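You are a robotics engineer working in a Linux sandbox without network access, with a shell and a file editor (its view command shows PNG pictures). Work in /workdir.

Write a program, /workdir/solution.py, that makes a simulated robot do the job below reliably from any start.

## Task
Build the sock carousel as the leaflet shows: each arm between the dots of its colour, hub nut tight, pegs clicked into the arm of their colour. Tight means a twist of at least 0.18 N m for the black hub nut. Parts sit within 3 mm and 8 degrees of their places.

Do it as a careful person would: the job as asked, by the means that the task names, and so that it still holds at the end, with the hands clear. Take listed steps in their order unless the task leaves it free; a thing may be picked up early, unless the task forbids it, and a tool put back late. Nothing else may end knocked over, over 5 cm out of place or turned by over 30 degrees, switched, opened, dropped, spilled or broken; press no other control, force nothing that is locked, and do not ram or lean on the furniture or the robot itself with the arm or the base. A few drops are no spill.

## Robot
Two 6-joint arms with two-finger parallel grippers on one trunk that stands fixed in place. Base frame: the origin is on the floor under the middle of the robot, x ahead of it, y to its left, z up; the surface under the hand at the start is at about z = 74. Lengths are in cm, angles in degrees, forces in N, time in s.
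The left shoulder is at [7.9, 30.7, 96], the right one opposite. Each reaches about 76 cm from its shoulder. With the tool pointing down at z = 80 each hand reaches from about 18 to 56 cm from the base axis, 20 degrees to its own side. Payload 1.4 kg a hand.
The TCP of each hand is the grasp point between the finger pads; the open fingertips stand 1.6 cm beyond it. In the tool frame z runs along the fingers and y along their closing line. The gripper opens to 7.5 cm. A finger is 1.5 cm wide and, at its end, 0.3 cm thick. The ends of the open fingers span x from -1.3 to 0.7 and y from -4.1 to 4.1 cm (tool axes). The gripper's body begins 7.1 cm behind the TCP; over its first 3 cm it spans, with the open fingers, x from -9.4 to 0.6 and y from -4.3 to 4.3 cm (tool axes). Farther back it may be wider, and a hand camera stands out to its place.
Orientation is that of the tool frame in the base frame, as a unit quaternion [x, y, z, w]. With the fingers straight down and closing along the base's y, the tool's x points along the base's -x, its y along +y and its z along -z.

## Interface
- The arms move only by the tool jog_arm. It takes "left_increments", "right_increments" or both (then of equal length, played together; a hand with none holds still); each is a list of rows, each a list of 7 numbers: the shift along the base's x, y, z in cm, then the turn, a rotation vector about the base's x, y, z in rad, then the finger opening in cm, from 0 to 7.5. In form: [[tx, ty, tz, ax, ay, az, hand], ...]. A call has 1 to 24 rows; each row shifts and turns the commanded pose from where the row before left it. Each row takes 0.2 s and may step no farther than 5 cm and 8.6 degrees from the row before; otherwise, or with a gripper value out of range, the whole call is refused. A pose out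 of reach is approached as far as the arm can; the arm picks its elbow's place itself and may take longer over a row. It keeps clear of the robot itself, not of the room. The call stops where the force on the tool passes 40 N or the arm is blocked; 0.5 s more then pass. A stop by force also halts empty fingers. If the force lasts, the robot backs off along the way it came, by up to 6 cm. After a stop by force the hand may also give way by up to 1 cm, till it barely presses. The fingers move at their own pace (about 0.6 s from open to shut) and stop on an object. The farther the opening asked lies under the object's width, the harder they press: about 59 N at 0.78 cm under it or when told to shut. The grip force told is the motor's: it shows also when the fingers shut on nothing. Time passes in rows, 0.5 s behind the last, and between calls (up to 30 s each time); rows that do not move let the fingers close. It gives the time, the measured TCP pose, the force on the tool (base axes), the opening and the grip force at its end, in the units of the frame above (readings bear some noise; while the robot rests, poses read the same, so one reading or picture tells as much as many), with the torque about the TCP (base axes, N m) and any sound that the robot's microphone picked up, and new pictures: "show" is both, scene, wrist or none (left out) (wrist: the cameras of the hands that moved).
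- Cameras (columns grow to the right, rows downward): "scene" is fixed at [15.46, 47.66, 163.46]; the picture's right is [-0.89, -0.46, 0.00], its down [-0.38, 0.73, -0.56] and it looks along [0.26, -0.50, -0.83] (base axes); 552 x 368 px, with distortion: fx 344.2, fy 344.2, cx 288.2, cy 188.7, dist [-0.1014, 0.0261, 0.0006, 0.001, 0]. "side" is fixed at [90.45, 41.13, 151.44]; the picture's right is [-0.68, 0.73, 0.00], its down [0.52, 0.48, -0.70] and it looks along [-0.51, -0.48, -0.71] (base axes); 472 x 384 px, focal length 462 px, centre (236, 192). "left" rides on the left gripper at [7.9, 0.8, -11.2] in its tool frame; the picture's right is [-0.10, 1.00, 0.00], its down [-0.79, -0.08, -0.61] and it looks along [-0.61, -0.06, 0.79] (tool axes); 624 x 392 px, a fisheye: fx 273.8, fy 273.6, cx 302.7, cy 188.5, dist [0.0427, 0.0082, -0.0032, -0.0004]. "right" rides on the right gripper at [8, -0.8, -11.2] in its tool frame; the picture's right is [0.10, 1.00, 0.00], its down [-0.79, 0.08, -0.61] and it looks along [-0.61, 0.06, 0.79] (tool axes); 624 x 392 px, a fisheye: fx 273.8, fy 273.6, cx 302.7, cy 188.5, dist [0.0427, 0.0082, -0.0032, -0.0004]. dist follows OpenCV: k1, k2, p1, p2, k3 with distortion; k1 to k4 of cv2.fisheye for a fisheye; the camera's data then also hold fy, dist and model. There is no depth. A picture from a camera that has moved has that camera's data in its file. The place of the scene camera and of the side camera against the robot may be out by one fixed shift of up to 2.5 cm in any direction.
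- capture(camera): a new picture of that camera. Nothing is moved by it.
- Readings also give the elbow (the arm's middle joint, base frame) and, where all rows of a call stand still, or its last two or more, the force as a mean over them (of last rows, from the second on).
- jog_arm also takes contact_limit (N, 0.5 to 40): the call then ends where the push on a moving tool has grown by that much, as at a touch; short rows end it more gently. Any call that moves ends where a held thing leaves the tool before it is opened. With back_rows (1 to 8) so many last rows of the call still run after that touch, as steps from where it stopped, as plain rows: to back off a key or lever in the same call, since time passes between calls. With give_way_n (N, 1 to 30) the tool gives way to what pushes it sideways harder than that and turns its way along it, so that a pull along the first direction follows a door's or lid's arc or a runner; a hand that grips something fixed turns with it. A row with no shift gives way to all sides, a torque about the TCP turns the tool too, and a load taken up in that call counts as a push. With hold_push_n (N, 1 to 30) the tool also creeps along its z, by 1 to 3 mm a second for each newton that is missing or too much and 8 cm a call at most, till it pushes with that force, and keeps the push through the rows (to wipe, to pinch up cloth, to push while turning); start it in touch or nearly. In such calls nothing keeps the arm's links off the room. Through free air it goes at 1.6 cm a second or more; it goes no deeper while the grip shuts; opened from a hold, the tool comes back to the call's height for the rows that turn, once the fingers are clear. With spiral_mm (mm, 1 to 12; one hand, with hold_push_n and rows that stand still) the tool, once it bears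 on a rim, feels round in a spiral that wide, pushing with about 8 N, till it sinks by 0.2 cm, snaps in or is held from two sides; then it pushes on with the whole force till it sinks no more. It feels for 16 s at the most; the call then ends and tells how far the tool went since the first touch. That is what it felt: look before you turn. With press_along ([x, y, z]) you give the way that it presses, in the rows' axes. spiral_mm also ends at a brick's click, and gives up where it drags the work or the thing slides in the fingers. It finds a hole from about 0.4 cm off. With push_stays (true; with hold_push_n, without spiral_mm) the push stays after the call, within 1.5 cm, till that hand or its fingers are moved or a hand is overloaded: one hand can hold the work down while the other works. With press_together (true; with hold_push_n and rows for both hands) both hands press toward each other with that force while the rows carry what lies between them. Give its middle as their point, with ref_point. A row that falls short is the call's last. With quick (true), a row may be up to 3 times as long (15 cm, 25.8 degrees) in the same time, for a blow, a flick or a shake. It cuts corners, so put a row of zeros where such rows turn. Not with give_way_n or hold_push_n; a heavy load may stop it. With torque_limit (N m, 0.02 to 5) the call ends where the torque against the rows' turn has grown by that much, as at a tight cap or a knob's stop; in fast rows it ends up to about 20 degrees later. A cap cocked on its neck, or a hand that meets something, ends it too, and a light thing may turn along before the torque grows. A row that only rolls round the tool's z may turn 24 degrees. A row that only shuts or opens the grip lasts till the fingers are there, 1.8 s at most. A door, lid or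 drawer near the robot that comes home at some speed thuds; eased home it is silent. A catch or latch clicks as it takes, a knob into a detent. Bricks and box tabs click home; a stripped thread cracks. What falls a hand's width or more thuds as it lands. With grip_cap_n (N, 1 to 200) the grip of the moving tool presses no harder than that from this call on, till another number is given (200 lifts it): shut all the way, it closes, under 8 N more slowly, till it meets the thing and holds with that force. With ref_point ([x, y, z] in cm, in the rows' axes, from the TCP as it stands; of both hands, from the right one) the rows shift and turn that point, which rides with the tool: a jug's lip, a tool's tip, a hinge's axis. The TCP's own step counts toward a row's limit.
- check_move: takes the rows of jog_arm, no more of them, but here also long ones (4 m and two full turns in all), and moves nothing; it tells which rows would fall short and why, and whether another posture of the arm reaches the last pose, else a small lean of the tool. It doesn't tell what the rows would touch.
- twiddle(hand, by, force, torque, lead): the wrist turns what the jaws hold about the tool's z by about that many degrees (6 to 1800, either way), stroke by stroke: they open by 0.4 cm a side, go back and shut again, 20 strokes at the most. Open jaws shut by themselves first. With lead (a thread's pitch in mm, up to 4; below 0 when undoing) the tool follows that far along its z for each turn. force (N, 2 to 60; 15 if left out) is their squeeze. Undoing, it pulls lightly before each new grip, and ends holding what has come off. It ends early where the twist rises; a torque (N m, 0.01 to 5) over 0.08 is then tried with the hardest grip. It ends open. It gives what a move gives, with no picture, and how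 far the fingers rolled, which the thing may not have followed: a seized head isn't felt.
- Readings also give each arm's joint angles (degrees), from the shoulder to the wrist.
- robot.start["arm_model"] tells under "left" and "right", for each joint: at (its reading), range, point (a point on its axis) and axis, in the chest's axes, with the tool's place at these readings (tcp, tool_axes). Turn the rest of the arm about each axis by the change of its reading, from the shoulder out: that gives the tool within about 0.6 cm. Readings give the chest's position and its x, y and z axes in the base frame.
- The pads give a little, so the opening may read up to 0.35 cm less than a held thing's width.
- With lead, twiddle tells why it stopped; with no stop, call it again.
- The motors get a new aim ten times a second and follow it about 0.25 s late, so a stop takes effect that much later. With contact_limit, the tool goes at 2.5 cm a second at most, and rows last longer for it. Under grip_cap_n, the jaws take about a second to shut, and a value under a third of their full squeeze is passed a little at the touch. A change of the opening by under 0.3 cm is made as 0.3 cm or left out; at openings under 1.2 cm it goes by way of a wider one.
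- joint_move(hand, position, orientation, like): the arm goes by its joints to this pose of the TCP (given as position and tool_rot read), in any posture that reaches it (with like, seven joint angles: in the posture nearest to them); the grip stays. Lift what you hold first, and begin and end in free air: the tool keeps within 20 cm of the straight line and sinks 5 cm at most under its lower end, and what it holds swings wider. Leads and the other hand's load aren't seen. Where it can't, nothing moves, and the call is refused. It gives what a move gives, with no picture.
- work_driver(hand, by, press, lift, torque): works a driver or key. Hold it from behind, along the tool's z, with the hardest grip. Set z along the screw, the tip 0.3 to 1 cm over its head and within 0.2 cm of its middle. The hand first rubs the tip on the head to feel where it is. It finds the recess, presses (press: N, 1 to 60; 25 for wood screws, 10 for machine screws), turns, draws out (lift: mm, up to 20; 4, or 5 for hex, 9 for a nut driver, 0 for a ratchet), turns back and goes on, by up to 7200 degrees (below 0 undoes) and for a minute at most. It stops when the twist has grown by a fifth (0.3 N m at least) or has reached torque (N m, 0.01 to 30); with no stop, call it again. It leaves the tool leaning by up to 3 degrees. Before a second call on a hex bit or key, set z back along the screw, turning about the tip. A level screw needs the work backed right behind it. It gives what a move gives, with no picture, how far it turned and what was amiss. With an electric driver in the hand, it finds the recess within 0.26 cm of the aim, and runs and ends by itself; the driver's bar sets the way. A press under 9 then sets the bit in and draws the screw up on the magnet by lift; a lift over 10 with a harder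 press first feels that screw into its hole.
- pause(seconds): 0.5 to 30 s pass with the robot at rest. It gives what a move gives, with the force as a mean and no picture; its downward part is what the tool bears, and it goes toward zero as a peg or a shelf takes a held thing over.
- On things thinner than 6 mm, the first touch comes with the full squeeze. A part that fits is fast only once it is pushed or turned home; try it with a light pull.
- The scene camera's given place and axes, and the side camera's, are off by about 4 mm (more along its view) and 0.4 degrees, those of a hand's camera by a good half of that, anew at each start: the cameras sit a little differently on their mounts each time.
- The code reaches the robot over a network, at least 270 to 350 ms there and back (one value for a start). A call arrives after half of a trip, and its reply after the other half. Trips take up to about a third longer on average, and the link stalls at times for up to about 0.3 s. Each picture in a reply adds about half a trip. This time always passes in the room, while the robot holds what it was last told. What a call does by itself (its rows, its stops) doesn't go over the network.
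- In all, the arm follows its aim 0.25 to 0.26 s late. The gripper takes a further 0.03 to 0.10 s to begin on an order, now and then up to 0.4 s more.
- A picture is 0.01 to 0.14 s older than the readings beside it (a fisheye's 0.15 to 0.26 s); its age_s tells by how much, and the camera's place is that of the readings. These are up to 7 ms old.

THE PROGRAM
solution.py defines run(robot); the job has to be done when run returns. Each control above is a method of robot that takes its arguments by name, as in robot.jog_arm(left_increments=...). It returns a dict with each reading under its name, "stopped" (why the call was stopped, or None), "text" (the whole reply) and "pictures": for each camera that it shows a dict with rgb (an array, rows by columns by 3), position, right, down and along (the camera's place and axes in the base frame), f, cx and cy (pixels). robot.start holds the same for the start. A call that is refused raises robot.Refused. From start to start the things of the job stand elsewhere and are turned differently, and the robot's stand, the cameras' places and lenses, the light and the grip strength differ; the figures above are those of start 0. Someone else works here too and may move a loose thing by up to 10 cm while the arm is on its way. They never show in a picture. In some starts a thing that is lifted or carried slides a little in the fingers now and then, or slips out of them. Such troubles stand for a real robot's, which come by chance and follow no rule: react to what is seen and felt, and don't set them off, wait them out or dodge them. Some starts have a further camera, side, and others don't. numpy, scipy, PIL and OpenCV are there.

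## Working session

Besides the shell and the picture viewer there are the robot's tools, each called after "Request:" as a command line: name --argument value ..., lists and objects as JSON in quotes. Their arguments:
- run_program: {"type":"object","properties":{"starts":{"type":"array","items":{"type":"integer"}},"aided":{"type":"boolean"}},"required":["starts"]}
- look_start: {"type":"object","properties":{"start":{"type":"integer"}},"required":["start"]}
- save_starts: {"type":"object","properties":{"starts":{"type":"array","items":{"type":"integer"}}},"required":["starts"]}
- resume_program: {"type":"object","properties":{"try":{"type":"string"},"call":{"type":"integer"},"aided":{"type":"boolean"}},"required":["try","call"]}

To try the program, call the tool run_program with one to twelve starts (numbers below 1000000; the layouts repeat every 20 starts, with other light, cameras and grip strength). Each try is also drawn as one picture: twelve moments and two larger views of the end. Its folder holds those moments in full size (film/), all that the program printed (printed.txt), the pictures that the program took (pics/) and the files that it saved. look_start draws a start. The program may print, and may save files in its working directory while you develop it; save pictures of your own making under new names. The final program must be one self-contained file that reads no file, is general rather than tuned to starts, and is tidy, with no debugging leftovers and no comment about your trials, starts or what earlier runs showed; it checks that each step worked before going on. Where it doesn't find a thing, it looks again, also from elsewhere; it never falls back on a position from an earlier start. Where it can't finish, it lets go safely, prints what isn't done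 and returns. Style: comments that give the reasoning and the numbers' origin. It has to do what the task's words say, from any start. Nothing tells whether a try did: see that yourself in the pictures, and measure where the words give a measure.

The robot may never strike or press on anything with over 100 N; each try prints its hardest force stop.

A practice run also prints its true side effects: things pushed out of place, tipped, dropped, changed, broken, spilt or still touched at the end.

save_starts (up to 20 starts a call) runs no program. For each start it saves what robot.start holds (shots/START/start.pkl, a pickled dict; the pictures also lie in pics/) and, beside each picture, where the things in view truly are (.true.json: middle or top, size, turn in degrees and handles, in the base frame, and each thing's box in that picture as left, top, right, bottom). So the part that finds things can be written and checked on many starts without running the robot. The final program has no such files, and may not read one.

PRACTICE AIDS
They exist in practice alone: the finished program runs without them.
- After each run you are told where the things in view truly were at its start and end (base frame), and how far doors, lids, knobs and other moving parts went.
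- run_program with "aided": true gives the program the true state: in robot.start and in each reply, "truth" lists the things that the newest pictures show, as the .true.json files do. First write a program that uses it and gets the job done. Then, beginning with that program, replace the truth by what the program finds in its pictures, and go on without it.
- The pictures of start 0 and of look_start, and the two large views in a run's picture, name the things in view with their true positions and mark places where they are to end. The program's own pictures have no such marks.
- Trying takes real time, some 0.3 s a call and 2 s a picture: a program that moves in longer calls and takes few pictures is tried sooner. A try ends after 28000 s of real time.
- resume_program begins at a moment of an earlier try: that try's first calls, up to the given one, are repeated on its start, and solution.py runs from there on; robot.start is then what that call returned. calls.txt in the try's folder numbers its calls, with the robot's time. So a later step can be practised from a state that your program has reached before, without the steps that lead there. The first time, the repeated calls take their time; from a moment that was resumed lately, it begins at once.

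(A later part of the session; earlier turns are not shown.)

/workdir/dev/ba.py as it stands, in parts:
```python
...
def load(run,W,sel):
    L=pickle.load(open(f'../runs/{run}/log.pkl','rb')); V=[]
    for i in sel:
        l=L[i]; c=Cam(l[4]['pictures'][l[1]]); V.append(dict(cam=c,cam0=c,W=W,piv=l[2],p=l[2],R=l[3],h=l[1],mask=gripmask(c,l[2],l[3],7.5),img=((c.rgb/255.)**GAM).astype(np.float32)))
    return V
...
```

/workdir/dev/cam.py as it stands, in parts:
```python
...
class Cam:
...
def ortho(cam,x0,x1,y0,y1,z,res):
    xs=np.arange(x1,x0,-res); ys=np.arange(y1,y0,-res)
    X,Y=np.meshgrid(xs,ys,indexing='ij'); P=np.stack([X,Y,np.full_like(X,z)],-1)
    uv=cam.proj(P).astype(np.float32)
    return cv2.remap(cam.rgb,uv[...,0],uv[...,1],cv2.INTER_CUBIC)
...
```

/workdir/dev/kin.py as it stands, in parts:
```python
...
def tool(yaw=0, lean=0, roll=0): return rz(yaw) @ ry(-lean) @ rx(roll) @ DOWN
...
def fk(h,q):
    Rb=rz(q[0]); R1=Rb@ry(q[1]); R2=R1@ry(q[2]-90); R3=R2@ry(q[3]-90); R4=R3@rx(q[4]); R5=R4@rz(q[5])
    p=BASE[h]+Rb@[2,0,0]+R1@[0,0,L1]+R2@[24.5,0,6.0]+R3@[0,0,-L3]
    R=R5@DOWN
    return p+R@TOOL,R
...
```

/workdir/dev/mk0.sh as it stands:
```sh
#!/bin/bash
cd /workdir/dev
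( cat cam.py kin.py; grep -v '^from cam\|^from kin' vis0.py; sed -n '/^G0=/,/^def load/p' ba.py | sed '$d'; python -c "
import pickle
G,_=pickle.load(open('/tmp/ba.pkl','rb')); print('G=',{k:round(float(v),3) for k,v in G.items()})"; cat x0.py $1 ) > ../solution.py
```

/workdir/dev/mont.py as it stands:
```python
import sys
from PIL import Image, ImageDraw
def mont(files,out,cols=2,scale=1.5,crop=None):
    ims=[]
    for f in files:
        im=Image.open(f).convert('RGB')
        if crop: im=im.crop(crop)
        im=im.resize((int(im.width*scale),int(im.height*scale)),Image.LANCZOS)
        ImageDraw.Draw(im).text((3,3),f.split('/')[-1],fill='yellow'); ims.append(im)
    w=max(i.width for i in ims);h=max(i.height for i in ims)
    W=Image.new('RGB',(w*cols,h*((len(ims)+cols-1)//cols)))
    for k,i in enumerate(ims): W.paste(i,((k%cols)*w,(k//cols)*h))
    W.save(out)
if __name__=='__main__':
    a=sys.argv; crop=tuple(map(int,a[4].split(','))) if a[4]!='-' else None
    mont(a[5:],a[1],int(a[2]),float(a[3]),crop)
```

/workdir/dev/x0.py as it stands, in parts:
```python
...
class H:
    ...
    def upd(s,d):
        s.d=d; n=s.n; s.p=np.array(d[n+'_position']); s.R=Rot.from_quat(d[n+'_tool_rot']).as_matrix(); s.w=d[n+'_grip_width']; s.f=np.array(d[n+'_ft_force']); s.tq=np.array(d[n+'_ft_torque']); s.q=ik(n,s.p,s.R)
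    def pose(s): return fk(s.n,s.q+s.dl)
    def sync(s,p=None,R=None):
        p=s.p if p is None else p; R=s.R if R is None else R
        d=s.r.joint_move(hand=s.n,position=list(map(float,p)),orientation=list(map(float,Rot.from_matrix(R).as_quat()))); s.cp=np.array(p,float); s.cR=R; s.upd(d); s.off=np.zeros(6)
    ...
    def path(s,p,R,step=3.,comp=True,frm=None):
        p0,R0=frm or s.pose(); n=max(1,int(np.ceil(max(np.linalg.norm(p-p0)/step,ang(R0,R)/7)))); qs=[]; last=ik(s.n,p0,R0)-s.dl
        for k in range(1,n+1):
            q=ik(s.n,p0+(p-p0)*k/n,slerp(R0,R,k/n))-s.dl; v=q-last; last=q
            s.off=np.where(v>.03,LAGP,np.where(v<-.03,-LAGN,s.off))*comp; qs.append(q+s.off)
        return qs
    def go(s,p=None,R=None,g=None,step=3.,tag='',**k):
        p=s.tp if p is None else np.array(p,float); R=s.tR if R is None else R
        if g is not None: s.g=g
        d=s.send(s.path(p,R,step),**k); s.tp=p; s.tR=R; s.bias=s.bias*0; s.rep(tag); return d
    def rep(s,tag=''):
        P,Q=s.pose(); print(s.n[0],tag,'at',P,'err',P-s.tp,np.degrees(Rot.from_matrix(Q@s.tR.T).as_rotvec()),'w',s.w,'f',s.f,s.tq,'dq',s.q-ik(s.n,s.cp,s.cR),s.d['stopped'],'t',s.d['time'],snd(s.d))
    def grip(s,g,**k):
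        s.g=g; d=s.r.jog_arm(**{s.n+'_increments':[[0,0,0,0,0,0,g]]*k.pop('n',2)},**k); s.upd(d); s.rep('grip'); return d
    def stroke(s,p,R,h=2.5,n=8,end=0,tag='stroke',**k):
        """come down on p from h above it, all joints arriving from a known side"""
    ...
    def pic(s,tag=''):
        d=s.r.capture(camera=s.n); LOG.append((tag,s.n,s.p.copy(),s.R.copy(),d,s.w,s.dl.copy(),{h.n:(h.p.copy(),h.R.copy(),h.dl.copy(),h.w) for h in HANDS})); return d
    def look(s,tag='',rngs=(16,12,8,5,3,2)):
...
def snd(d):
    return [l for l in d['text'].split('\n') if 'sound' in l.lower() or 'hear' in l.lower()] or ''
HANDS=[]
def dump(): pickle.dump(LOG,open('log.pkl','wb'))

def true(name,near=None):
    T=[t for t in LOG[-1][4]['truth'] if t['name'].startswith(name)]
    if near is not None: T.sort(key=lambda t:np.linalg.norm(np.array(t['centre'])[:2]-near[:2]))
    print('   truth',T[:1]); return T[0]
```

View /tmp/a.png

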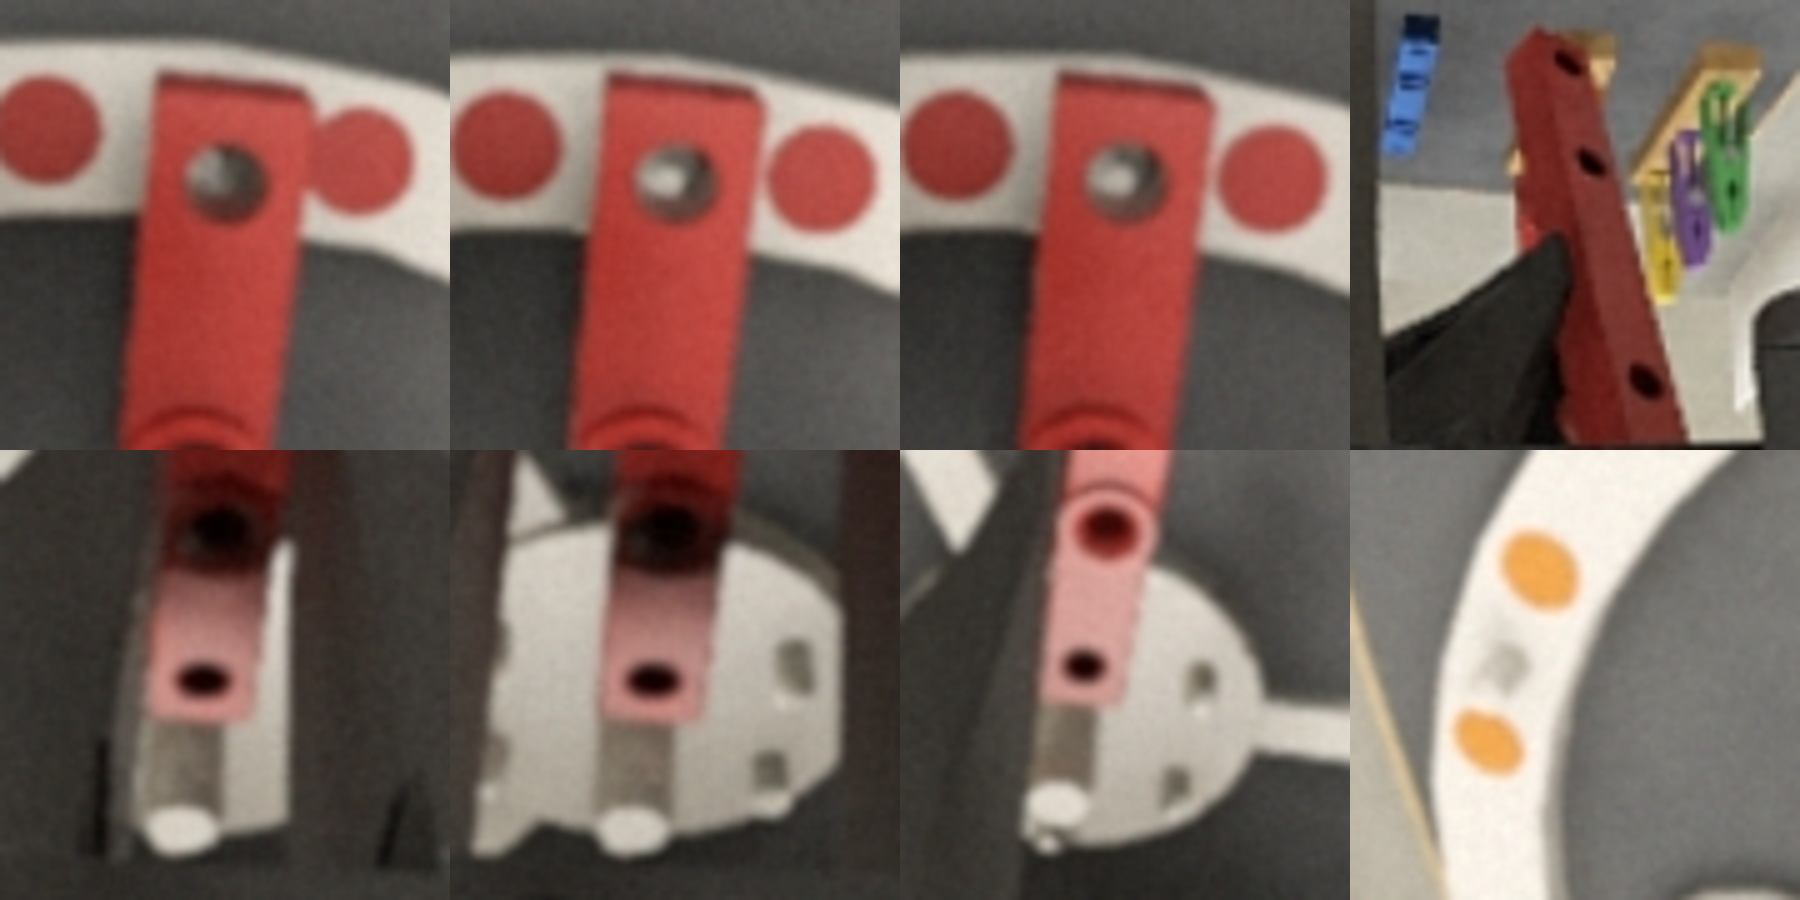

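```bash
cd /workdir; tail -8 runs/006_start9/calls.txt; cd dev; cat > e5.py <<'E'
B0=(37.5,-6); W=np.array([39,-6,0.])
def run(robot):
  try:
    R=H(robot,'right'); L=H(robot,'left'); HANDS.extend([R,L]); GONE.append('red'); R.g=0
    R.dl=np.array([-1.04,1.83,-3.45,4.18,.1,3.1]); R.tp,R.tR=R.pose()
    R.cp,R.cR=fk('right',R.q-np.array([-1.28,-5.11,2.1,2.01,-.82,6.32])+np.array([-.7,-2.4,3.5,-1.3,0,6.8]))
    for F in (8,12,16,20,25,30):
        d=robot.jog_arm(right_increments=[[0]*7]*6,hold_push_n=F); R.upd(d); R.rep(F); print(d['text'].split('left_position')[0], d['text'].split('chest axes')[1][60:]); R.pic(); true('red carousel')
    R.grip(3.5); R.pic('rel'); true('red carousel')
    R.sync(R.p+[0,0,5],R.R); R.look('i')
  finally: dump()
E
./mk0.sh e5.py
```

```text
42 72.8 s jog_arm
43 73.2 s capture
44 77.9 s jog_arm
45 78.2 s capture
46 81.2 s jog_arm
47 81.6 s capture
48 83.2 s jog_arm
49 83.5 s capture
```

Request:
resume_program --try "006_start9" --call 44 --aided true

```text
start 9: the program ran to its end; ended at 98 s after 16 calls; force stops 0; side effects: none; picture: runs/007_start9/film.png
truly, at the start (base frame, cm): red carousel arm middle [27.5, -31.0, 75.6], turned -90.0 degrees; orange carousel arm middle [27.5, 19.0, 75.6], turned -90.0 degrees; yellow carousel arm middle [32.5, -31.0, 75.6], turned -90.0 degrees; green carousel arm middle [37.5, 19.0, 75.6], turned -90.0 degrees; blue carousel arm middle [37.5, -31.0, 75.6], turned -90.0 degrees; purple carousel arm middle [32.5, 19.0, 75.6], turned -90.0 degrees; red swivel peg middle [50.0, 14.5, 78.7], turned 0.0 degrees; red swivel peg middle [44.0, -36.9, 78.7], turned 0.0 degrees; orange swivel peg middle [44.0, 19.7, 78.7], turned 0.0 degrees; orange swivel peg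 middle [44.0, -26.5, 78.7], turned 0.0 degrees; yellow swivel peg middle [50.0, -36.9, 78.7], turned 0.0 degrees; yellow swivel peg middle [50.0, 19.7, 78.7], turned 0.0 degrees; green swivel peg middle [50.0, -26.5, 78.7], turned 0.0 degrees; green swivel peg middle [44.0, 24.9, 78.7], turned 0.0 degrees; blue swivel peg middle [44.0, -31.7, 78.7], turned 0.0 degrees; blue swivel peg middle [44.0, 14.5, 78.7], turned 0.0 degrees
truly, at the end (base frame, cm): red carousel arm middle [39.2, -13.9, 76.4], turned -90.0 degrees; orange carousel arm middle [27.5, 19.0, 75.6], turned -90.0 degrees; yellow carousel arm middle [32.5, -31.0, 75.6], turned -90.0 degrees; green carousel arm middle [37.5, 19.0, 75.6], turned -90.0 degrees; blue carousel arm middle [37.5, -31.0, 75.6], turned -90.0 degrees; purple carousel arm middle [32.5, 19.0, 75.6], turned -90.0 degrees; red swivel peg middle [50.0, 14.5, 78.7], turned 0.0 degrees; red swivel peg middle [44.0, -36.9, 78.7], turned 0.0 degrees; orange swivel peg middle [44.0, 19.7, 78.7], turned 0.0 degrees; orange swivel peg middle [44.0, -26.5, 78.7], turned 0.0 degrees; yellow swivel peg middle [50.0, -36.9, 78.7], turned 0.0 degrees; yellow swivel peg middle [50.0, 19.7, 78.7], turned 0.0 degrees; green swivel peg middle [50.0, -26.5, 78.7], turned 0.0 degrees; green swivel peg middle [44.0, 24.9, 78.7], turned 0.0 degrees; blue swivel peg middle [44.0, -31.7, 78.7], turned 0.0 degrees; blue swivel peg middle [44.0, 14.5, 78.7], turned 0.0 degrees
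r 8 at [ 39.05 -14.05  78.74] err [ 0.01  0.01 -0.02] [-0. -0.  0.] w 1.3 f [-0.9 -1.7  9.8] [0.29 0.07 0.02] dq [-0.58 -2.66 -1.43  3.29 -0.82 -0.48] None t 80.0 
time: 80.0
 
   truth [{'name': 'red carousel arm', 'centre': [39.0, -14.1, 77.5], 'size': [12.2, 1.4, 1.5], 'yaw': -90.0, 'tilt': 0, 'foot_top_z': [76.7, 78.2]}]
r 12 at [ 39.08 -14.06  78.68] err [ 0.04 -0.   -0.08] [-0.01 -0.16  0.  ] w 1.3 f [-1.  -1.9 13.9] [0.17 0.19 0.02] dq [-0.57 -2.64 -1.28  2.99 -0.91 -0.48] None t 82.5 
time: 82.5
 
   truth [{'name': 'red carousel arm', 'centre': [39.0, -14.1, 77.4], 'size': [12.2, 1.4, 1.5], 'yaw': -90.0, 'tilt': 0, 'foot_top_z': [76.7, 78.2]}]
r 16 at [ 39.08 -14.05  78.63] err [ 0.04  0.01 -0.14] [-0.01 -0.16  0.  ] w 1.3 f [-3.1 -1.5 17. ] [ 0.18  0.2  -0.01] dq [-0.56 -2.57 -1.27  2.91 -0.91 -0.5 ] None t 85.0 
time: 85.0
 , 1.0]]
   truth [{'name': 'red carousel arm', 'centre': [39.0, -14.1, 77.4], 'size': [12.2, 1.4, 1.5], 'yaw': -90.0, 'tilt': 0, 'foot_top_z': [76.7, 78.2]}]
r 20 at [ 39.1  -14.03  78.59] err [ 0.06  0.03 -0.18] [-0.17 -0.16  0.01] w 1.3 f [-3.5 -1.7 22.3] [ 0.35  0.24 -0.05] dq [-0.49 -2.39 -1.44  2.99 -1.05 -0.56] None t 87.5 
time: 87.5
 , 1.0]]
   truth [{'name': 'red carousel arm', 'centre': [39.0, -14.1, 77.4], 'size': [12.2, 1.4, 1.5], 'yaw': -90.0, 'tilt': 0, 'foot_top_z': [76.7, 78.2]}]
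r 25 at [ 39.27 -13.79  77.35] err [ 0.23  0.27 -1.41] [-0.27 -0.4   0.17] w 1.32 f [-2.3 -0.6 20.5] [ 0.06  0.31 -0.13] dq [-0.22 -0.48 -1.41  0.88 -1.26 -0.66] None t 90.2 
time: 90.2
 , 1.0]]
   truth [{'name': 'red carousel arm', 'centre': [39.2, -13.9, 76.5], 'size': [12.2, 1.4, 1.5], 'yaw': -90.0, 'tilt': 1, 'foot_top_z': [75.7, 77.2]}]
r 30 at [ 39.25 -13.8   77.17] err [ 0.21  0.26 -1.6 ] [-0.51 -0.32  0.09] w 1.3 f [-6.6 -3.2 30.2] [ 0.47  0.35 -0.05] dq [-0.16 -0.1  -1.53  0.83 -1.42 -0.81] None t 92.9 
time: 92.9
 , 1.0]]
   truth [{'name': 'red carousel arm', 'centre': [39.2, -13.9, 76.5], 'size': [12.2, 1.4, 1.5], 'yaw': -90.0, 'tilt': 1, 'foot_top_z': [75.7, 77.2]}]
r grip at [ 39.36 -13.91  77.66] err [ 0.32  0.14 -1.1 ] [-0.68 -0.47 -0.06] w 3.5 f [ 0.2 -0.3  1. ] [-0.01  0.    0.03] dq [-0.3  -0.67 -1.85  1.67 -1.64 -0.82] None t 95.7 
   truth [{'name': 'red carousel arm', 'centre': [39.2, -13.9, 76.4], 'size': [12.2, 1.4, 1.5], 'yaw': -90.0, 'tilt': 0, 'foot_top_z': [75.7, 77.2]}]
   look i 188 0.13 moved [-0.01  0.33 -0.35] delta [-0.74  2.11 -3.11  3.07  0.33  2.58]
```

```bash
cd /workdir; P=runs/007_start9/pics; ls $P/*.png | xargs -n1 basename | tr '\n' ' '; python - <<'E'
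import pickle,sys
sys.path.insert(0,'dev')
from cam import *
from PIL import Image
L=pickle.load(open('runs/007_start9/log.pkl','rb'))
l=L[-1]; c=Cam(l[4]['pictures']['right']); c.c,c.R=l[-2],l[-1]
a=ortho(c,22,56,-24,10,76.9,0.04)
Image.fromarray(np.hstack([a,cv2.resize(c.rgb[0:283,170:453],(850,850),interpolation=cv2.INTER_CUBIC)])).save('/tmp/a.png')
print(l[4]['text'])
E
```

```text
058_right.png 060_right.png 063_right.png 065_right.png 068_right.png 070_right.png 073_right.png 075_right.png taken
```

View /tmp/a.png

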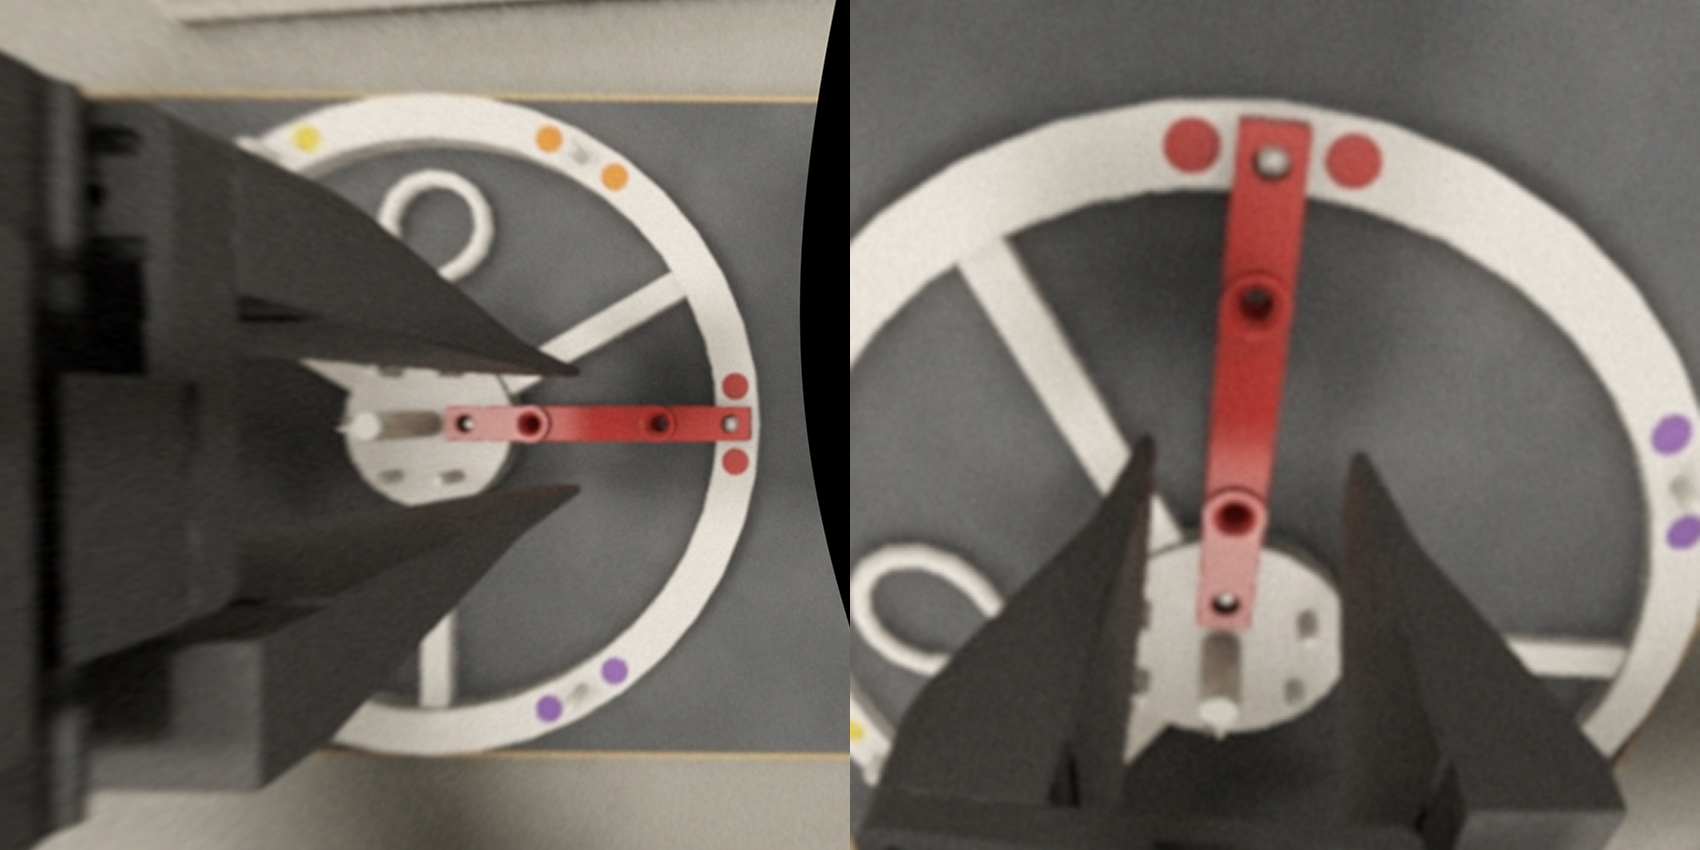

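```bash
cd /workdir; tail -3 runs/007_start9/calls.txt; cd dev; python - <<'E'
s=open('x0.py').read()
s=s.replace("""    return [l for l in d['text'].split('\\n') if 'sound' in l.lower() or 'hear' in l.lower()] or ''""","""    return [l for l in d['text'].split('\\n') if l and not l.startswith(('time:','left_','right_','chest ','right joints allow','left joints allow','truth'))] or ''""")
s=s.replace("    print('   truth',T[:1]); return T[0]","    print('   truth',[(t['centre'],t['yaw'],t['tilt'],t['foot_top_z']) for t in T[:1]]); return T[0] if T else None")
open('x0.py','w').write(s)
E
cat > e6.py <<'E'
B0=(37.5,-6); W=np.array([39,-6,0.])
def run(robot):
  try:
    R=H(robot,'right'); L=H(robot,'left'); HANDS.extend([R,L]); GONE.append('red'); R.g=3.5
    R.dl=np.array([-.74,2.11,-3.11,3.07,.33,2.58]); R.sync(); L.sync()
    L.dl=np.array([-2.25,-.17,1.5,-2.4,3.4,-.1])
    R.go([39,-16,90],tool(90,0)); R.go([44,-31.7,89],tool(0,0)); R.look('a')
    P=np.array([44,-31.7,0])
    for k in range(2): R.stroke(P+[0,0,84.5],tool(0,0)); R.look('b'); true('blue swivel',P)
    R.stroke(P+[0,0,80.6],tool(0,0),h=3.9); R.look('c')
    R.grip(0); R.look('held'); true('blue swivel',P)
    R.go(P+[0,0,81.6],step=.3); R.pic('held'); true('blue swivel',P)
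    R.go(P+[0,0,84],step=.5); R.pic('held'); true('blue swivel',P)
    R.go(P+[0,0,92]); R.look('held'); true('blue swivel',P)
    R.go([40,-9,90]); R.look('held')
    L.go([36,16,90],tool(0,0)); L.look('l',(20,16,12,8,5,3,2))
    L.go([44,5,84],tool(0,0)); L.look('side')
    R.go([36,-9,92]); L.pic('side')
    R.go([36,-10,95],tool(0,0,35)); L.pic('side')
    R.go([36,-11,93],tool(0,0)); L.go([36,16,92],tool(0,0)); L.go([33,30,95],tool(0,0))
    R.go([39,-11.4,88],tool(90,0)); R.look('f')
    for k in range(3): R.stroke([39,-11.4,83.4],tool(90,0)); R.look('g'); true('blue swivel',R.p)
    d=R.stroke([39,-11.4,83.4],tool(90,0),end=1.6); R.look('h'); true('blue swivel',R.p)
    for F in (5,8,12,16,20,25):
        d=robot.jog_arm(right_increments=[[0]*7]*6,hold_push_n=F); R.upd(d); R.rep(F); R.pic(); true('blue swivel',R.p)
    R.grip(3.5); R.pic('rel'); true('blue swivel',R.p)
    R.sync(R.p+[0,0,7],R.R); R.look('i'); true('blue swivel',R.p)
  finally: dump()
E
./mk0.sh e6.py
```

```text
58 96.0 s capture
59 97.3 s joint_move
60 97.7 s capture
```

Request:
resume_program --try "007_start9" --call 59 --aided true

```text
start 9: the program ran to its end; ended at 185 s after 58 calls; force stops 0; side effects: none; picture: runs/008_start9/film.png
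truly, at the start (base frame, cm): red carousel arm middle [27.5, -31.0, 75.6], turned -90.0 degrees; orange carousel arm middle [27.5, 19.0, 75.6], turned -90.0 degrees; yellow carousel arm middle [32.5, -31.0, 75.6], turned -90.0 degrees; green carousel arm middle [37.5, 19.0, 75.6], turned -90.0 degrees; blue carousel arm middle [37.5, -31.0, 75.6], turned -90.0 degrees; purple carousel arm middle [32.5, 19.0, 75.6], turned -90.0 degrees; red swivel peg middle [50.0, 14.5, 78.7], turned 0.0 degrees; red swivel peg middle [44.0, -36.9, 78.7], turned 0.0 degrees; orange swivel peg middle [44.0, 19.7, 78.7], turned 0.0 degrees; orange swivel peg middle [44.0, -26.5, 78.7], turned 0.0 degrees; yellow swivel peg middle [50.0, -36.9, 78.7], turned 0.0 degrees; yellow swivel peg middle [50.0, 19.7, 78.7], turned 0.0 degrees; green swivel peg middle [50.0, -26.5, 78.7], turned 0.0 degrees; green swivel peg middle [44.0, 24.9, 78.7], turned 0.0 degrees; blue swivel peg middle [44.0, -31.7, 78.7], turned 0.0 degrees; blue swivel peg middle [44.0, 14.5, 78.7], turned 0.0 degrees
truly, at the end (base frame, cm): red carousel arm middle [39.2, -14.0, 76.4], turned -89.0 degrees; orange carousel arm middle [27.5, 19.0, 75.6], turned -90.0 degrees; yellow carousel arm middle [32.5, -31.0, 75.6], turned -90.0 degrees; green carousel arm middle [37.5, 19.0, 75.6], turned -90.0 degrees; blue carousel arm middle [37.5, -31.0, 75.6], turned -90.0 degrees; purple carousel arm middle [32.5, 19.0, 75.6], turned -90.0 degrees; red swivel peg middle [50.0, 14.5, 78.7], turned 0.0 degrees; red swivel peg middle [44.0, -36.9, 78.7], turned 0.0 degrees; orange swivel peg middle [44.0, 19.7, 78.7], turned 0.0 degrees; orange swivel peg middle [44.0, -26.5, 78.7], turned 0.0 degrees; yellow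 swivel peg middle [50.0, -36.9, 78.7], turned 0.0 degrees; yellow swivel peg middle [50.0, 19.7, 78.7], turned 0.0 degrees; green swivel peg middle [50.0, -26.5, 78.7], turned 0.0 degrees; green swivel peg middle [44.0, 24.9, 78.7], turned 0.0 degrees; blue swivel peg middle [39.2, -11.5, 79.8], turned 91.0 degrees; blue swivel peg middle [44.0, 14.5, 78.7], turned 0.0 degrees
elta [-0.85  2.16 -3.43  4.02 -0.06  2.55]
   truth [([38.9, -11.3, 81.6], 91.0, 0, [78.0, 85.2])]
r stroke at [ 39.03 -11.47  83.34] err [ 0.03 -0.07 -0.06] [0.1  0.08 0.24] w 1.1 f [ 0.3 -0.3  1.9] [-0.09  0.02 -0.07] dq [-0.48 -1.41 -0.89  1.02 -0.73 -0.56] None t 160.5 
   look g 225 0.13 moved [-0.   -0.01  0.01] delta [-0.87  2.14 -3.43  4.06 -0.05  2.57]
   truth [([39.1, -11.5, 81.5], 91.0, 0, [77.9, 85.1])]
r stroke at [ 39.   -11.43  81.69] err [ 0.   -0.03 -0.11] [-0.08 -0.24 -0.24] w 1.1 f [ 0.4 -0.1  3.4] [-0.12  0.04 -0.02] dq [-0.44 -1.41 -0.61  0.6  -0.93 -0.83] None t 165.6 
   look h 219 0.13 moved [ 0.01 -0.02  0.05] delta [-0.89  2.06 -3.42  4.1  -0.06  2.58]
   truth [([39.1, -11.5, 79.8], 90.0, 1, [76.2, 83.4])]
r 5 at [ 39.07 -11.42  81.65] err [ 0.07 -0.02 -0.15] [-0.   -0.35 -0.26] w 1.1 f [ 1.2 -0.2  7.5] [ 0.01  0.12 -0.04] dq [-0.46 -1.29 -0.6   0.35 -0.91 -0.81] None t 168.2 
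   truth [([39.1, -11.4, 79.8], 90.0, 1, [76.2, 83.4])]
r 8 at [ 39.07 -11.4   81.61] err [ 0.07  0.   -0.19] [-0.   -0.35 -0.26] w 1.1 f [ 0.3 -1.2  9.6] [ 0.02  0.19 -0.06] dq [-0.44 -1.22 -0.6   0.29 -0.92 -0.83] None t 170.8 
   truth [([39.1, -11.4, 79.8], 90.0, 1, [76.2, 83.4])]
r 12 at [ 39.04 -11.39  81.54] err [ 0.04  0.01 -0.26] [-0.01 -0.52 -0.25] w 1.1 f [-0.5 -0.7 13.6] [-0.03  0.23 -0.04] dq [-0.36 -1.29 -0.31 -0.07 -1.02 -0.91] None t 173.4 
   truth [([39.1, -11.4, 79.8], 90.0, 1, [76.2, 83.4])]
r 16 at [ 39.04 -11.36  81.49] err [ 0.04  0.04 -0.31] [-0.26 -0.6  -0.17] w 1.1 f [-1.6 -0.6 16.2] [0.06 0.25 0.  ] dq [-0.22 -1.13 -0.4  -0.06 -1.27 -0.97] None t 176.0 
   truth [([39.1, -11.4, 79.8], 90.0, 1, [76.2, 83.4])]
r 20 at [ 39.06 -11.33  81.45] err [ 0.06  0.07 -0.35] [-0.43 -0.75 -0.08] w 1.1 f [-2.6 -1.9 20.6] [ 0.08  0.28 -0.03] dq [-0.1  -1.05 -0.42 -0.15 -1.5  -1.  ] None t 178.5 
   truth [([39.1, -11.4, 79.8], 91.0, 1, [76.2, 83.4])]
r 25 at [ 39.08 -11.32  81.36] err [ 0.08  0.08 -0.44] [-0.51 -0.83  0.09] w 1.1 f [-4.7 -2.8 25.4] [ 0.11  0.33 -0.02] dq [-0.06 -0.95 -0.34 -0.35 -1.61 -0.87] None t 181.0 
   truth [([39.1, -11.4, 79.8], 91.0, 2, [76.2, 83.4])]
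r grip at [ 38.77 -11.46  77.07] err [-0.23 -0.06 -4.73] [-1.52  0.74  0.25] w 3.5 f [1.8 0.9 6.6] [-0.06  0.02 -0.07] dq [ 0.02  4.86  0.94 -5.57 -1.52 -0.81] None t 183.0 
   truth [([39.3, -11.5, 79.8], 91.0, 1, [76.2, 83.4])]
   look i 206 0.12 moved [ 0.22  0.34 -0.23] delta [-0.78  2.23 -3.27  2.93  0.2   2.6 ]
   truth [([39.2, -11.5, 79.8], 91.0, 0, [76.2, 83.4])]
```

```bash
cd /workdir; head -42 runs/008_start9/printed.txt | cut -c1-330;  P=runs/008_start9/pics; ls $P/*.png | xargs -n1 basename | tr '\n' ' '
```

```text
r  at [ 38.96 -15.94  89.98] err [-0.04  0.06 -0.02] [-0.23 -0.24 -0.09] w 3.5 f [ 0.  -0.1 -2.5] [ 0.01 -0.13 -0.06] dq [ 0.58  1.33  0.89 -1.72 -1.21 -1.03] None t 100.8 
r  at [ 43.66 -31.82  88.91] err [-0.34 -0.12 -0.09] [0.06 1.03 0.93] w 3.5 f [-6.2  0.4 -1.2] [-0.06 -0.07  0.07] dq [ 0.26 -1.1   0.62 -0.69 -0.89  1.71] None t 104.5 
   look a 170 0.19 moved [0.41 0.63 0.21] delta [ 0.1   3.48 -5.74  4.83  0.72  2.97]
r stroke at [ 43.79 -31.68  84.21] err [-0.21  0.02 -0.29] [-0.17 -0.07 -0.12] w 3.5 f [-0.3 -1.1  2. ] [-0.04  0.06 -0.05] dq [-0.28 -1.71 -0.39  0.51 -1.06 -0.88] None t 108.5 
   look b 158 0.15 moved [-0.49 -0.18  0.2 ] delta [-0.26  2.36 -4.35  4.63  0.65  2.22]
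   truth [([44.0, -31.7, 78.7], 0.0, 0, [75.1, 82.3])]
r stroke at [ 44.09 -31.69  84.5 ] err [0.09 0.01 0.  ] [0.25 0.21 0.02] w 3.5 f [ 0.6 -1.   2.9] [-0.05  0.1  -0.08] dq [-0.37 -1.32 -1.01  0.98 -0.82 -0.77] None t 112.6 
   look b 162 0.24 moved [ 0.15  0.02 -0.01] delta [-0.2   2.81 -5.05  4.99  0.64  2.33]
   truth [([44.0, -31.7, 78.7], 0.0, 0, [75.1, 82.3])]
r stroke at [ 44.   -31.88  80.59] err [-0.   -0.18 -0.01] [0.02 0.1  0.08] w 3.5 f [1.2 0.1 2.4] [-0.04  0.06 -0.02] dq [-0.6  -1.21 -1.17  1.13 -0.81 -0.47] None t 116.7 
   look c 152 0.23 moved [-0.15 -0.03  0.12] delta [-0.29  2.44 -4.68  5.05  0.74  2.33]
r grip at [ 43.93 -31.86  80.64] err [-0.07 -0.16  0.04] [ 0.11  0.04 -0.01] w 1.1 f [1.4 0.1 3.6] [-0.07  0.04 -0.05] dq [-0.54 -1.08 -1.27  0.98 -0.81 -0.53] None t 118.7 
   look held 153 0.27 moved [ 0.04  0.   -0.02] delta [-0.3   2.48 -4.72  4.96  0.78  2.37]
   truth [([44.0, -31.8, 78.7], 0.0, 0, [75.1, 82.3])]
r  at [ 43.83 -31.91  81.09] err [-0.17 -0.21 -0.51] [ 0.05  0.42 -0.1 ] w 1.1 f [ 0.8 -0.6 -3.6] [ 0.04 -0.06  0.04] dq [-0.67  1.95  1.1  -2.02  0.93  0.92] None t 120.9 
   truth [([43.9, -31.7, 78.9], 0.0, 0, [75.3, 82.5])]
r  at [ 43.44 -31.89  83.38] err [-0.56 -0.19 -0.62] [ 0.07  1.45 -0.22] w 1.1 f [ 0.2 -0.6 -3. ] [ 0.08 -0.07  0.07] dq [-0.66  2.11  1.29 -1.34  0.91  0.79] None t 123.5 
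   truth [([43.4, -31.7, 81.2], 0.0, 2, [77.5, 84.8])]
r  at [ 44.26 -31.93  91.73] err [ 0.26 -0.23 -0.27] [-0.2  -0.26 -0.32] w 1.1 f [ 0.5 -0.5 -2.2] [ 0.03 -0.07  0.04] dq [-0.6   1.85  0.56 -2.08  0.71  0.63] None t 125.4 
   look held 162 0.17 moved [ 0.64  0.1  -0.44] delta [-0.18  3.94 -6.13  4.69  0.98  2.4 ]
   truth [([44.0, -31.8, 89.5], 0.0, 1, [85.9, 93.1])]
r  at [39.54 -9.18 89.91] err [-0.46 -0.18 -0.09] [-0.61  0.85  0.86] w 1.1 f [-7.2 -3.8 -1.5] [ 0.05 -0.04  0.07] dq [-0.14 -1.43  1.11 -0.85  0.77  1.35] None t 128.5 
   look held 324 0.26 moved [ 0.13 -0.93  0.05] delta [-1.17  2.7  -4.28  3.71  0.55  3.6 ]
l  at [35.8  16.14 89.63] err [-0.2   0.14 -0.37] [-0.16  0.68 -0.91] w 7.49 f [-5.2  3.3 -1.3] [ 0.08  0.07 -0.05] dq [ 0.53 -1.1   1.25  1.22  0.51 -1.79] None t 131.2 
   look l 257 0.17 moved [0.28 0.21 0.03] delta [-1.56 -0.05  1.26 -2.6   2.75 -1.41]
l  at [44.24  4.92 83.89] err [ 0.24 -0.08 -0.11] [-0.5  -0.29 -0.58] w 7.49 f [-7.3  4.4 -1.3] [-0.09 -0.03 -0.07] dq [ 0.47 -1.17  0.47 -2.01 -1.19 -1.4 ] None t 133.6 
   look side 202 0.13 moved [ 0.52 -0.11 -0.06] delta [-1.29  1.19 -0.99 -1.98  2.51 -1.72]
r  at [35.91 -9.09 91.78] err [-0.09 -0.09 -0.22] [0.09 0.13 0.49] w 1.1 f [5.4 1.7 1.9] [-0.11  0.    0.04] dq [-0.41  1.28 -0.87  0.95 -0.76  1.25] None t 135.5 
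r  at [ 35.91 -10.38  94.31] err [-0.09 -0.38 -0.69] [-1.92  0.76 -0.63] w 1.1 f [6.4 1.5 0.4] [-0.07  0.08 -0.04] dq [ 0.4   1.88 -1.27  1.76 -2.61 -1.12] None t 137.9 
r  at [ 35.73 -10.72  92.78] err [-0.27  0.28 -0.22] [0.91 1.15 0.58] w 1.1 f [-5.2 -3.2 -2.1] [ 0.12 -0.03  0.02] dq [-0.31 -0.96  0.76 -1.43  2.25  1.25] None t 140.6 
l  at [35.63 16.26 91.77] err [-0.37  0.26 -0.23] [0.5  0.73 0.26] w 7.49 f [ 4.7 -2.5  0.4] [-0.04 -0.03  0.07] dq [-0.25  1.31 -0.81 -1.33 -0.72  0.86] None t 142.7 
l  at [32.37 30.13 94.78] err [-0.63  0.13 -0.22] [0.2  0.96 1.17] w 7.49 f [ 4.7 -0.4  0.3] [ 0.04 -0.09  0.09] dq [-0.04  1.   -0.44 -1.3   1.09  1.56] None t 144.6 
r  at [ 38.59 -11.74  87.51] err [-0.41 -0.34 -0.49] [-0.43  0.82 -1.54] w 1.1 f [5.8 3.8 0.4] [ 0.    0.1  -0.02] dq [-0.57  1.62 -0.7   1.31  1.02 -2.02] None t 148.2 
   look f 251 0.12 moved [-0.64 -0.15 -0.14] delta [-0.8   2.45 -3.39  3.92  0.31  1.96]
r stroke at [ 38.92 -11.59  83.09] err [-0.08 -0.19 -0.31] [-0.21  0.15 -0.37] w 1.1 f [ 0.9 -0.4  3.2] [-0.11  0.02 -0.1 ] dq [-0.49 -1.17 -1.14  1.06 -0.99 -0.93] None t 152.3 
   look g 235 0.12 moved [ 0.16 -0.08  0.25] delta [-0.84  2.12 -3.45  4.06 -0.04  2.53]
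   truth [([39.1, -11.7, 81.4], 91.0, 1, [77.8, 85.0])]
r stroke at [ 38.88 -11.3   83.49] err [-0.12  0.1   0.09] [0.12 0.05 0.14] w 1.1 f [-0.6 -0.1  3.7] [-0.13  0.01 -0.05] dq [-0.33 -1.4  -1.03  1.14 -0.86 -0.94] None t 156.5 
   look g 220 0.13 moved [ 0.   -0.02 -0.03] delta [-0.85  2.16 -3.43  4.02 -0.06  2.55]
   truth [([38.9, -11.3, 81.6], 91.0, 0, [78.0, 85.2])]
r stroke at [ 39.03 -11.47  83.34] err [ 0.03 -0.07 -0.06] [0.1  0.08 0.24] w 1.1 f [ 0.3 -0.3  1.9] [-0.09  0.02 -0.07] dq [-0.48 -1.41 -0.89  1.02 -0.73 -0.56] None t 160.5 
   look g 225 0.13 moved [-0.   -0.01  0.01] delta [-0.87  2.14 -3.43  4.06 -0.05  2.57]
082_right.png 085_right.png 087_right.png 090_right.png 092_right.png 094_right.png 097_right.png 099_right.png 101_right.png 104_left.png 106_left.png 108_left.png 110_left.png 117_right.png 119_right.png 122_right.png 124_right.png 127_right.png 129_right.png 131_right.png 133_right.png 136_right.png 138_right.png 140_right.png 142_right.png 144_right.png 
```

```bash
cd /workdir; P=runs/008_start9/pics; python dev/mont.py /tmp/a.png 3 1 - $P/087_right.png $P/092_right.png $P/101_right.png $P/106_left.png $P/108_left.png $P/110_left.png $P/124_right.png $P/140_right.png $P/144_right.png
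```

```text
(no output)
```

View /tmp/a.png

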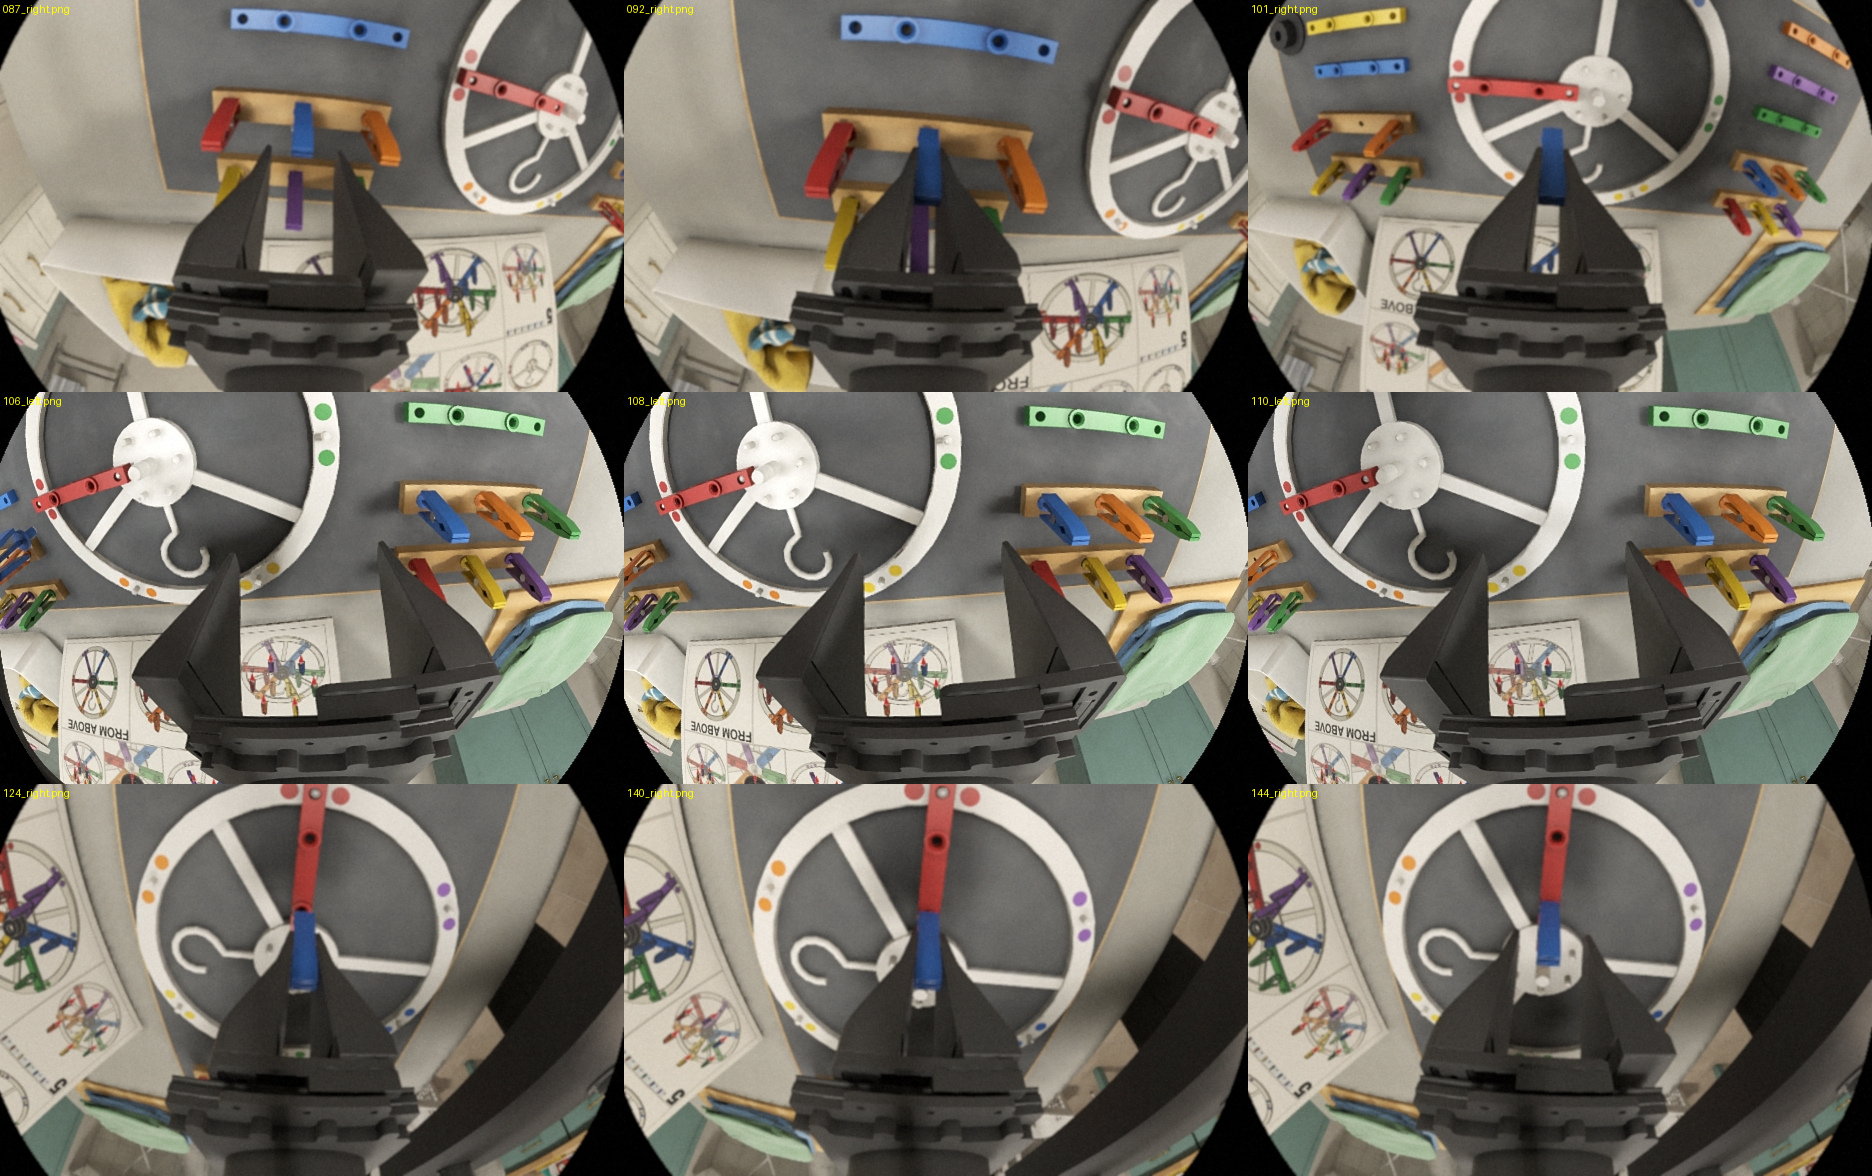

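```bash
cd /workdir; grep -n "160.5\|156.5\|165.6" runs/008_start9/calls.txt; cd dev; cat > e7.py <<'E'
B0=(37.5,-6); W=np.array([39,-6,0.])
def run(robot):
  try:
    R=H(robot,'right'); L=H(robot,'left'); HANDS.extend([R,L]); GONE.append('red'); R.g=0
    R.dl=np.array([-.87,2.14,-3.43,4.06,-.05,2.57]); R.tp,R.tR=R.pose()
    R.cp,R.cR=fk('right',R.q-np.array([-0.48,-1.41,-0.89,1.02,-0.73,-0.56]))
    keys=set(R.d)
    def J(rows,**k):
        d=robot.jog_arm(right_increments=rows,**k); R.upd(d); R.cp=R.cp+np.array(rows)[:,:3].sum(0); R.rep(); print('      ',{a:d[a] for a in d if a not in keys},[l for l in d['text'].split('\n') if l.split(':')[0] not in keys])
    print(keys)
    for k in range(14):
        J([[0,0,-.15,0,0,0,0]]*(6 if k==0 else 2))
        if k in (3,4,5,6,9,13): R.pic(); true('blue swivel',R.p)
    for k in range(9):
        J([[0,0,.25,0,0,0,0]]*4)
        R.pic(); true('blue swivel',R.p); true('red car')
  finally: dump()
E
./mk0.sh e7.py
```

```text
96:96 156.5 s jog_arm
98:98 160.5 s jog_arm
100:100 165.6 s jog_arm
```

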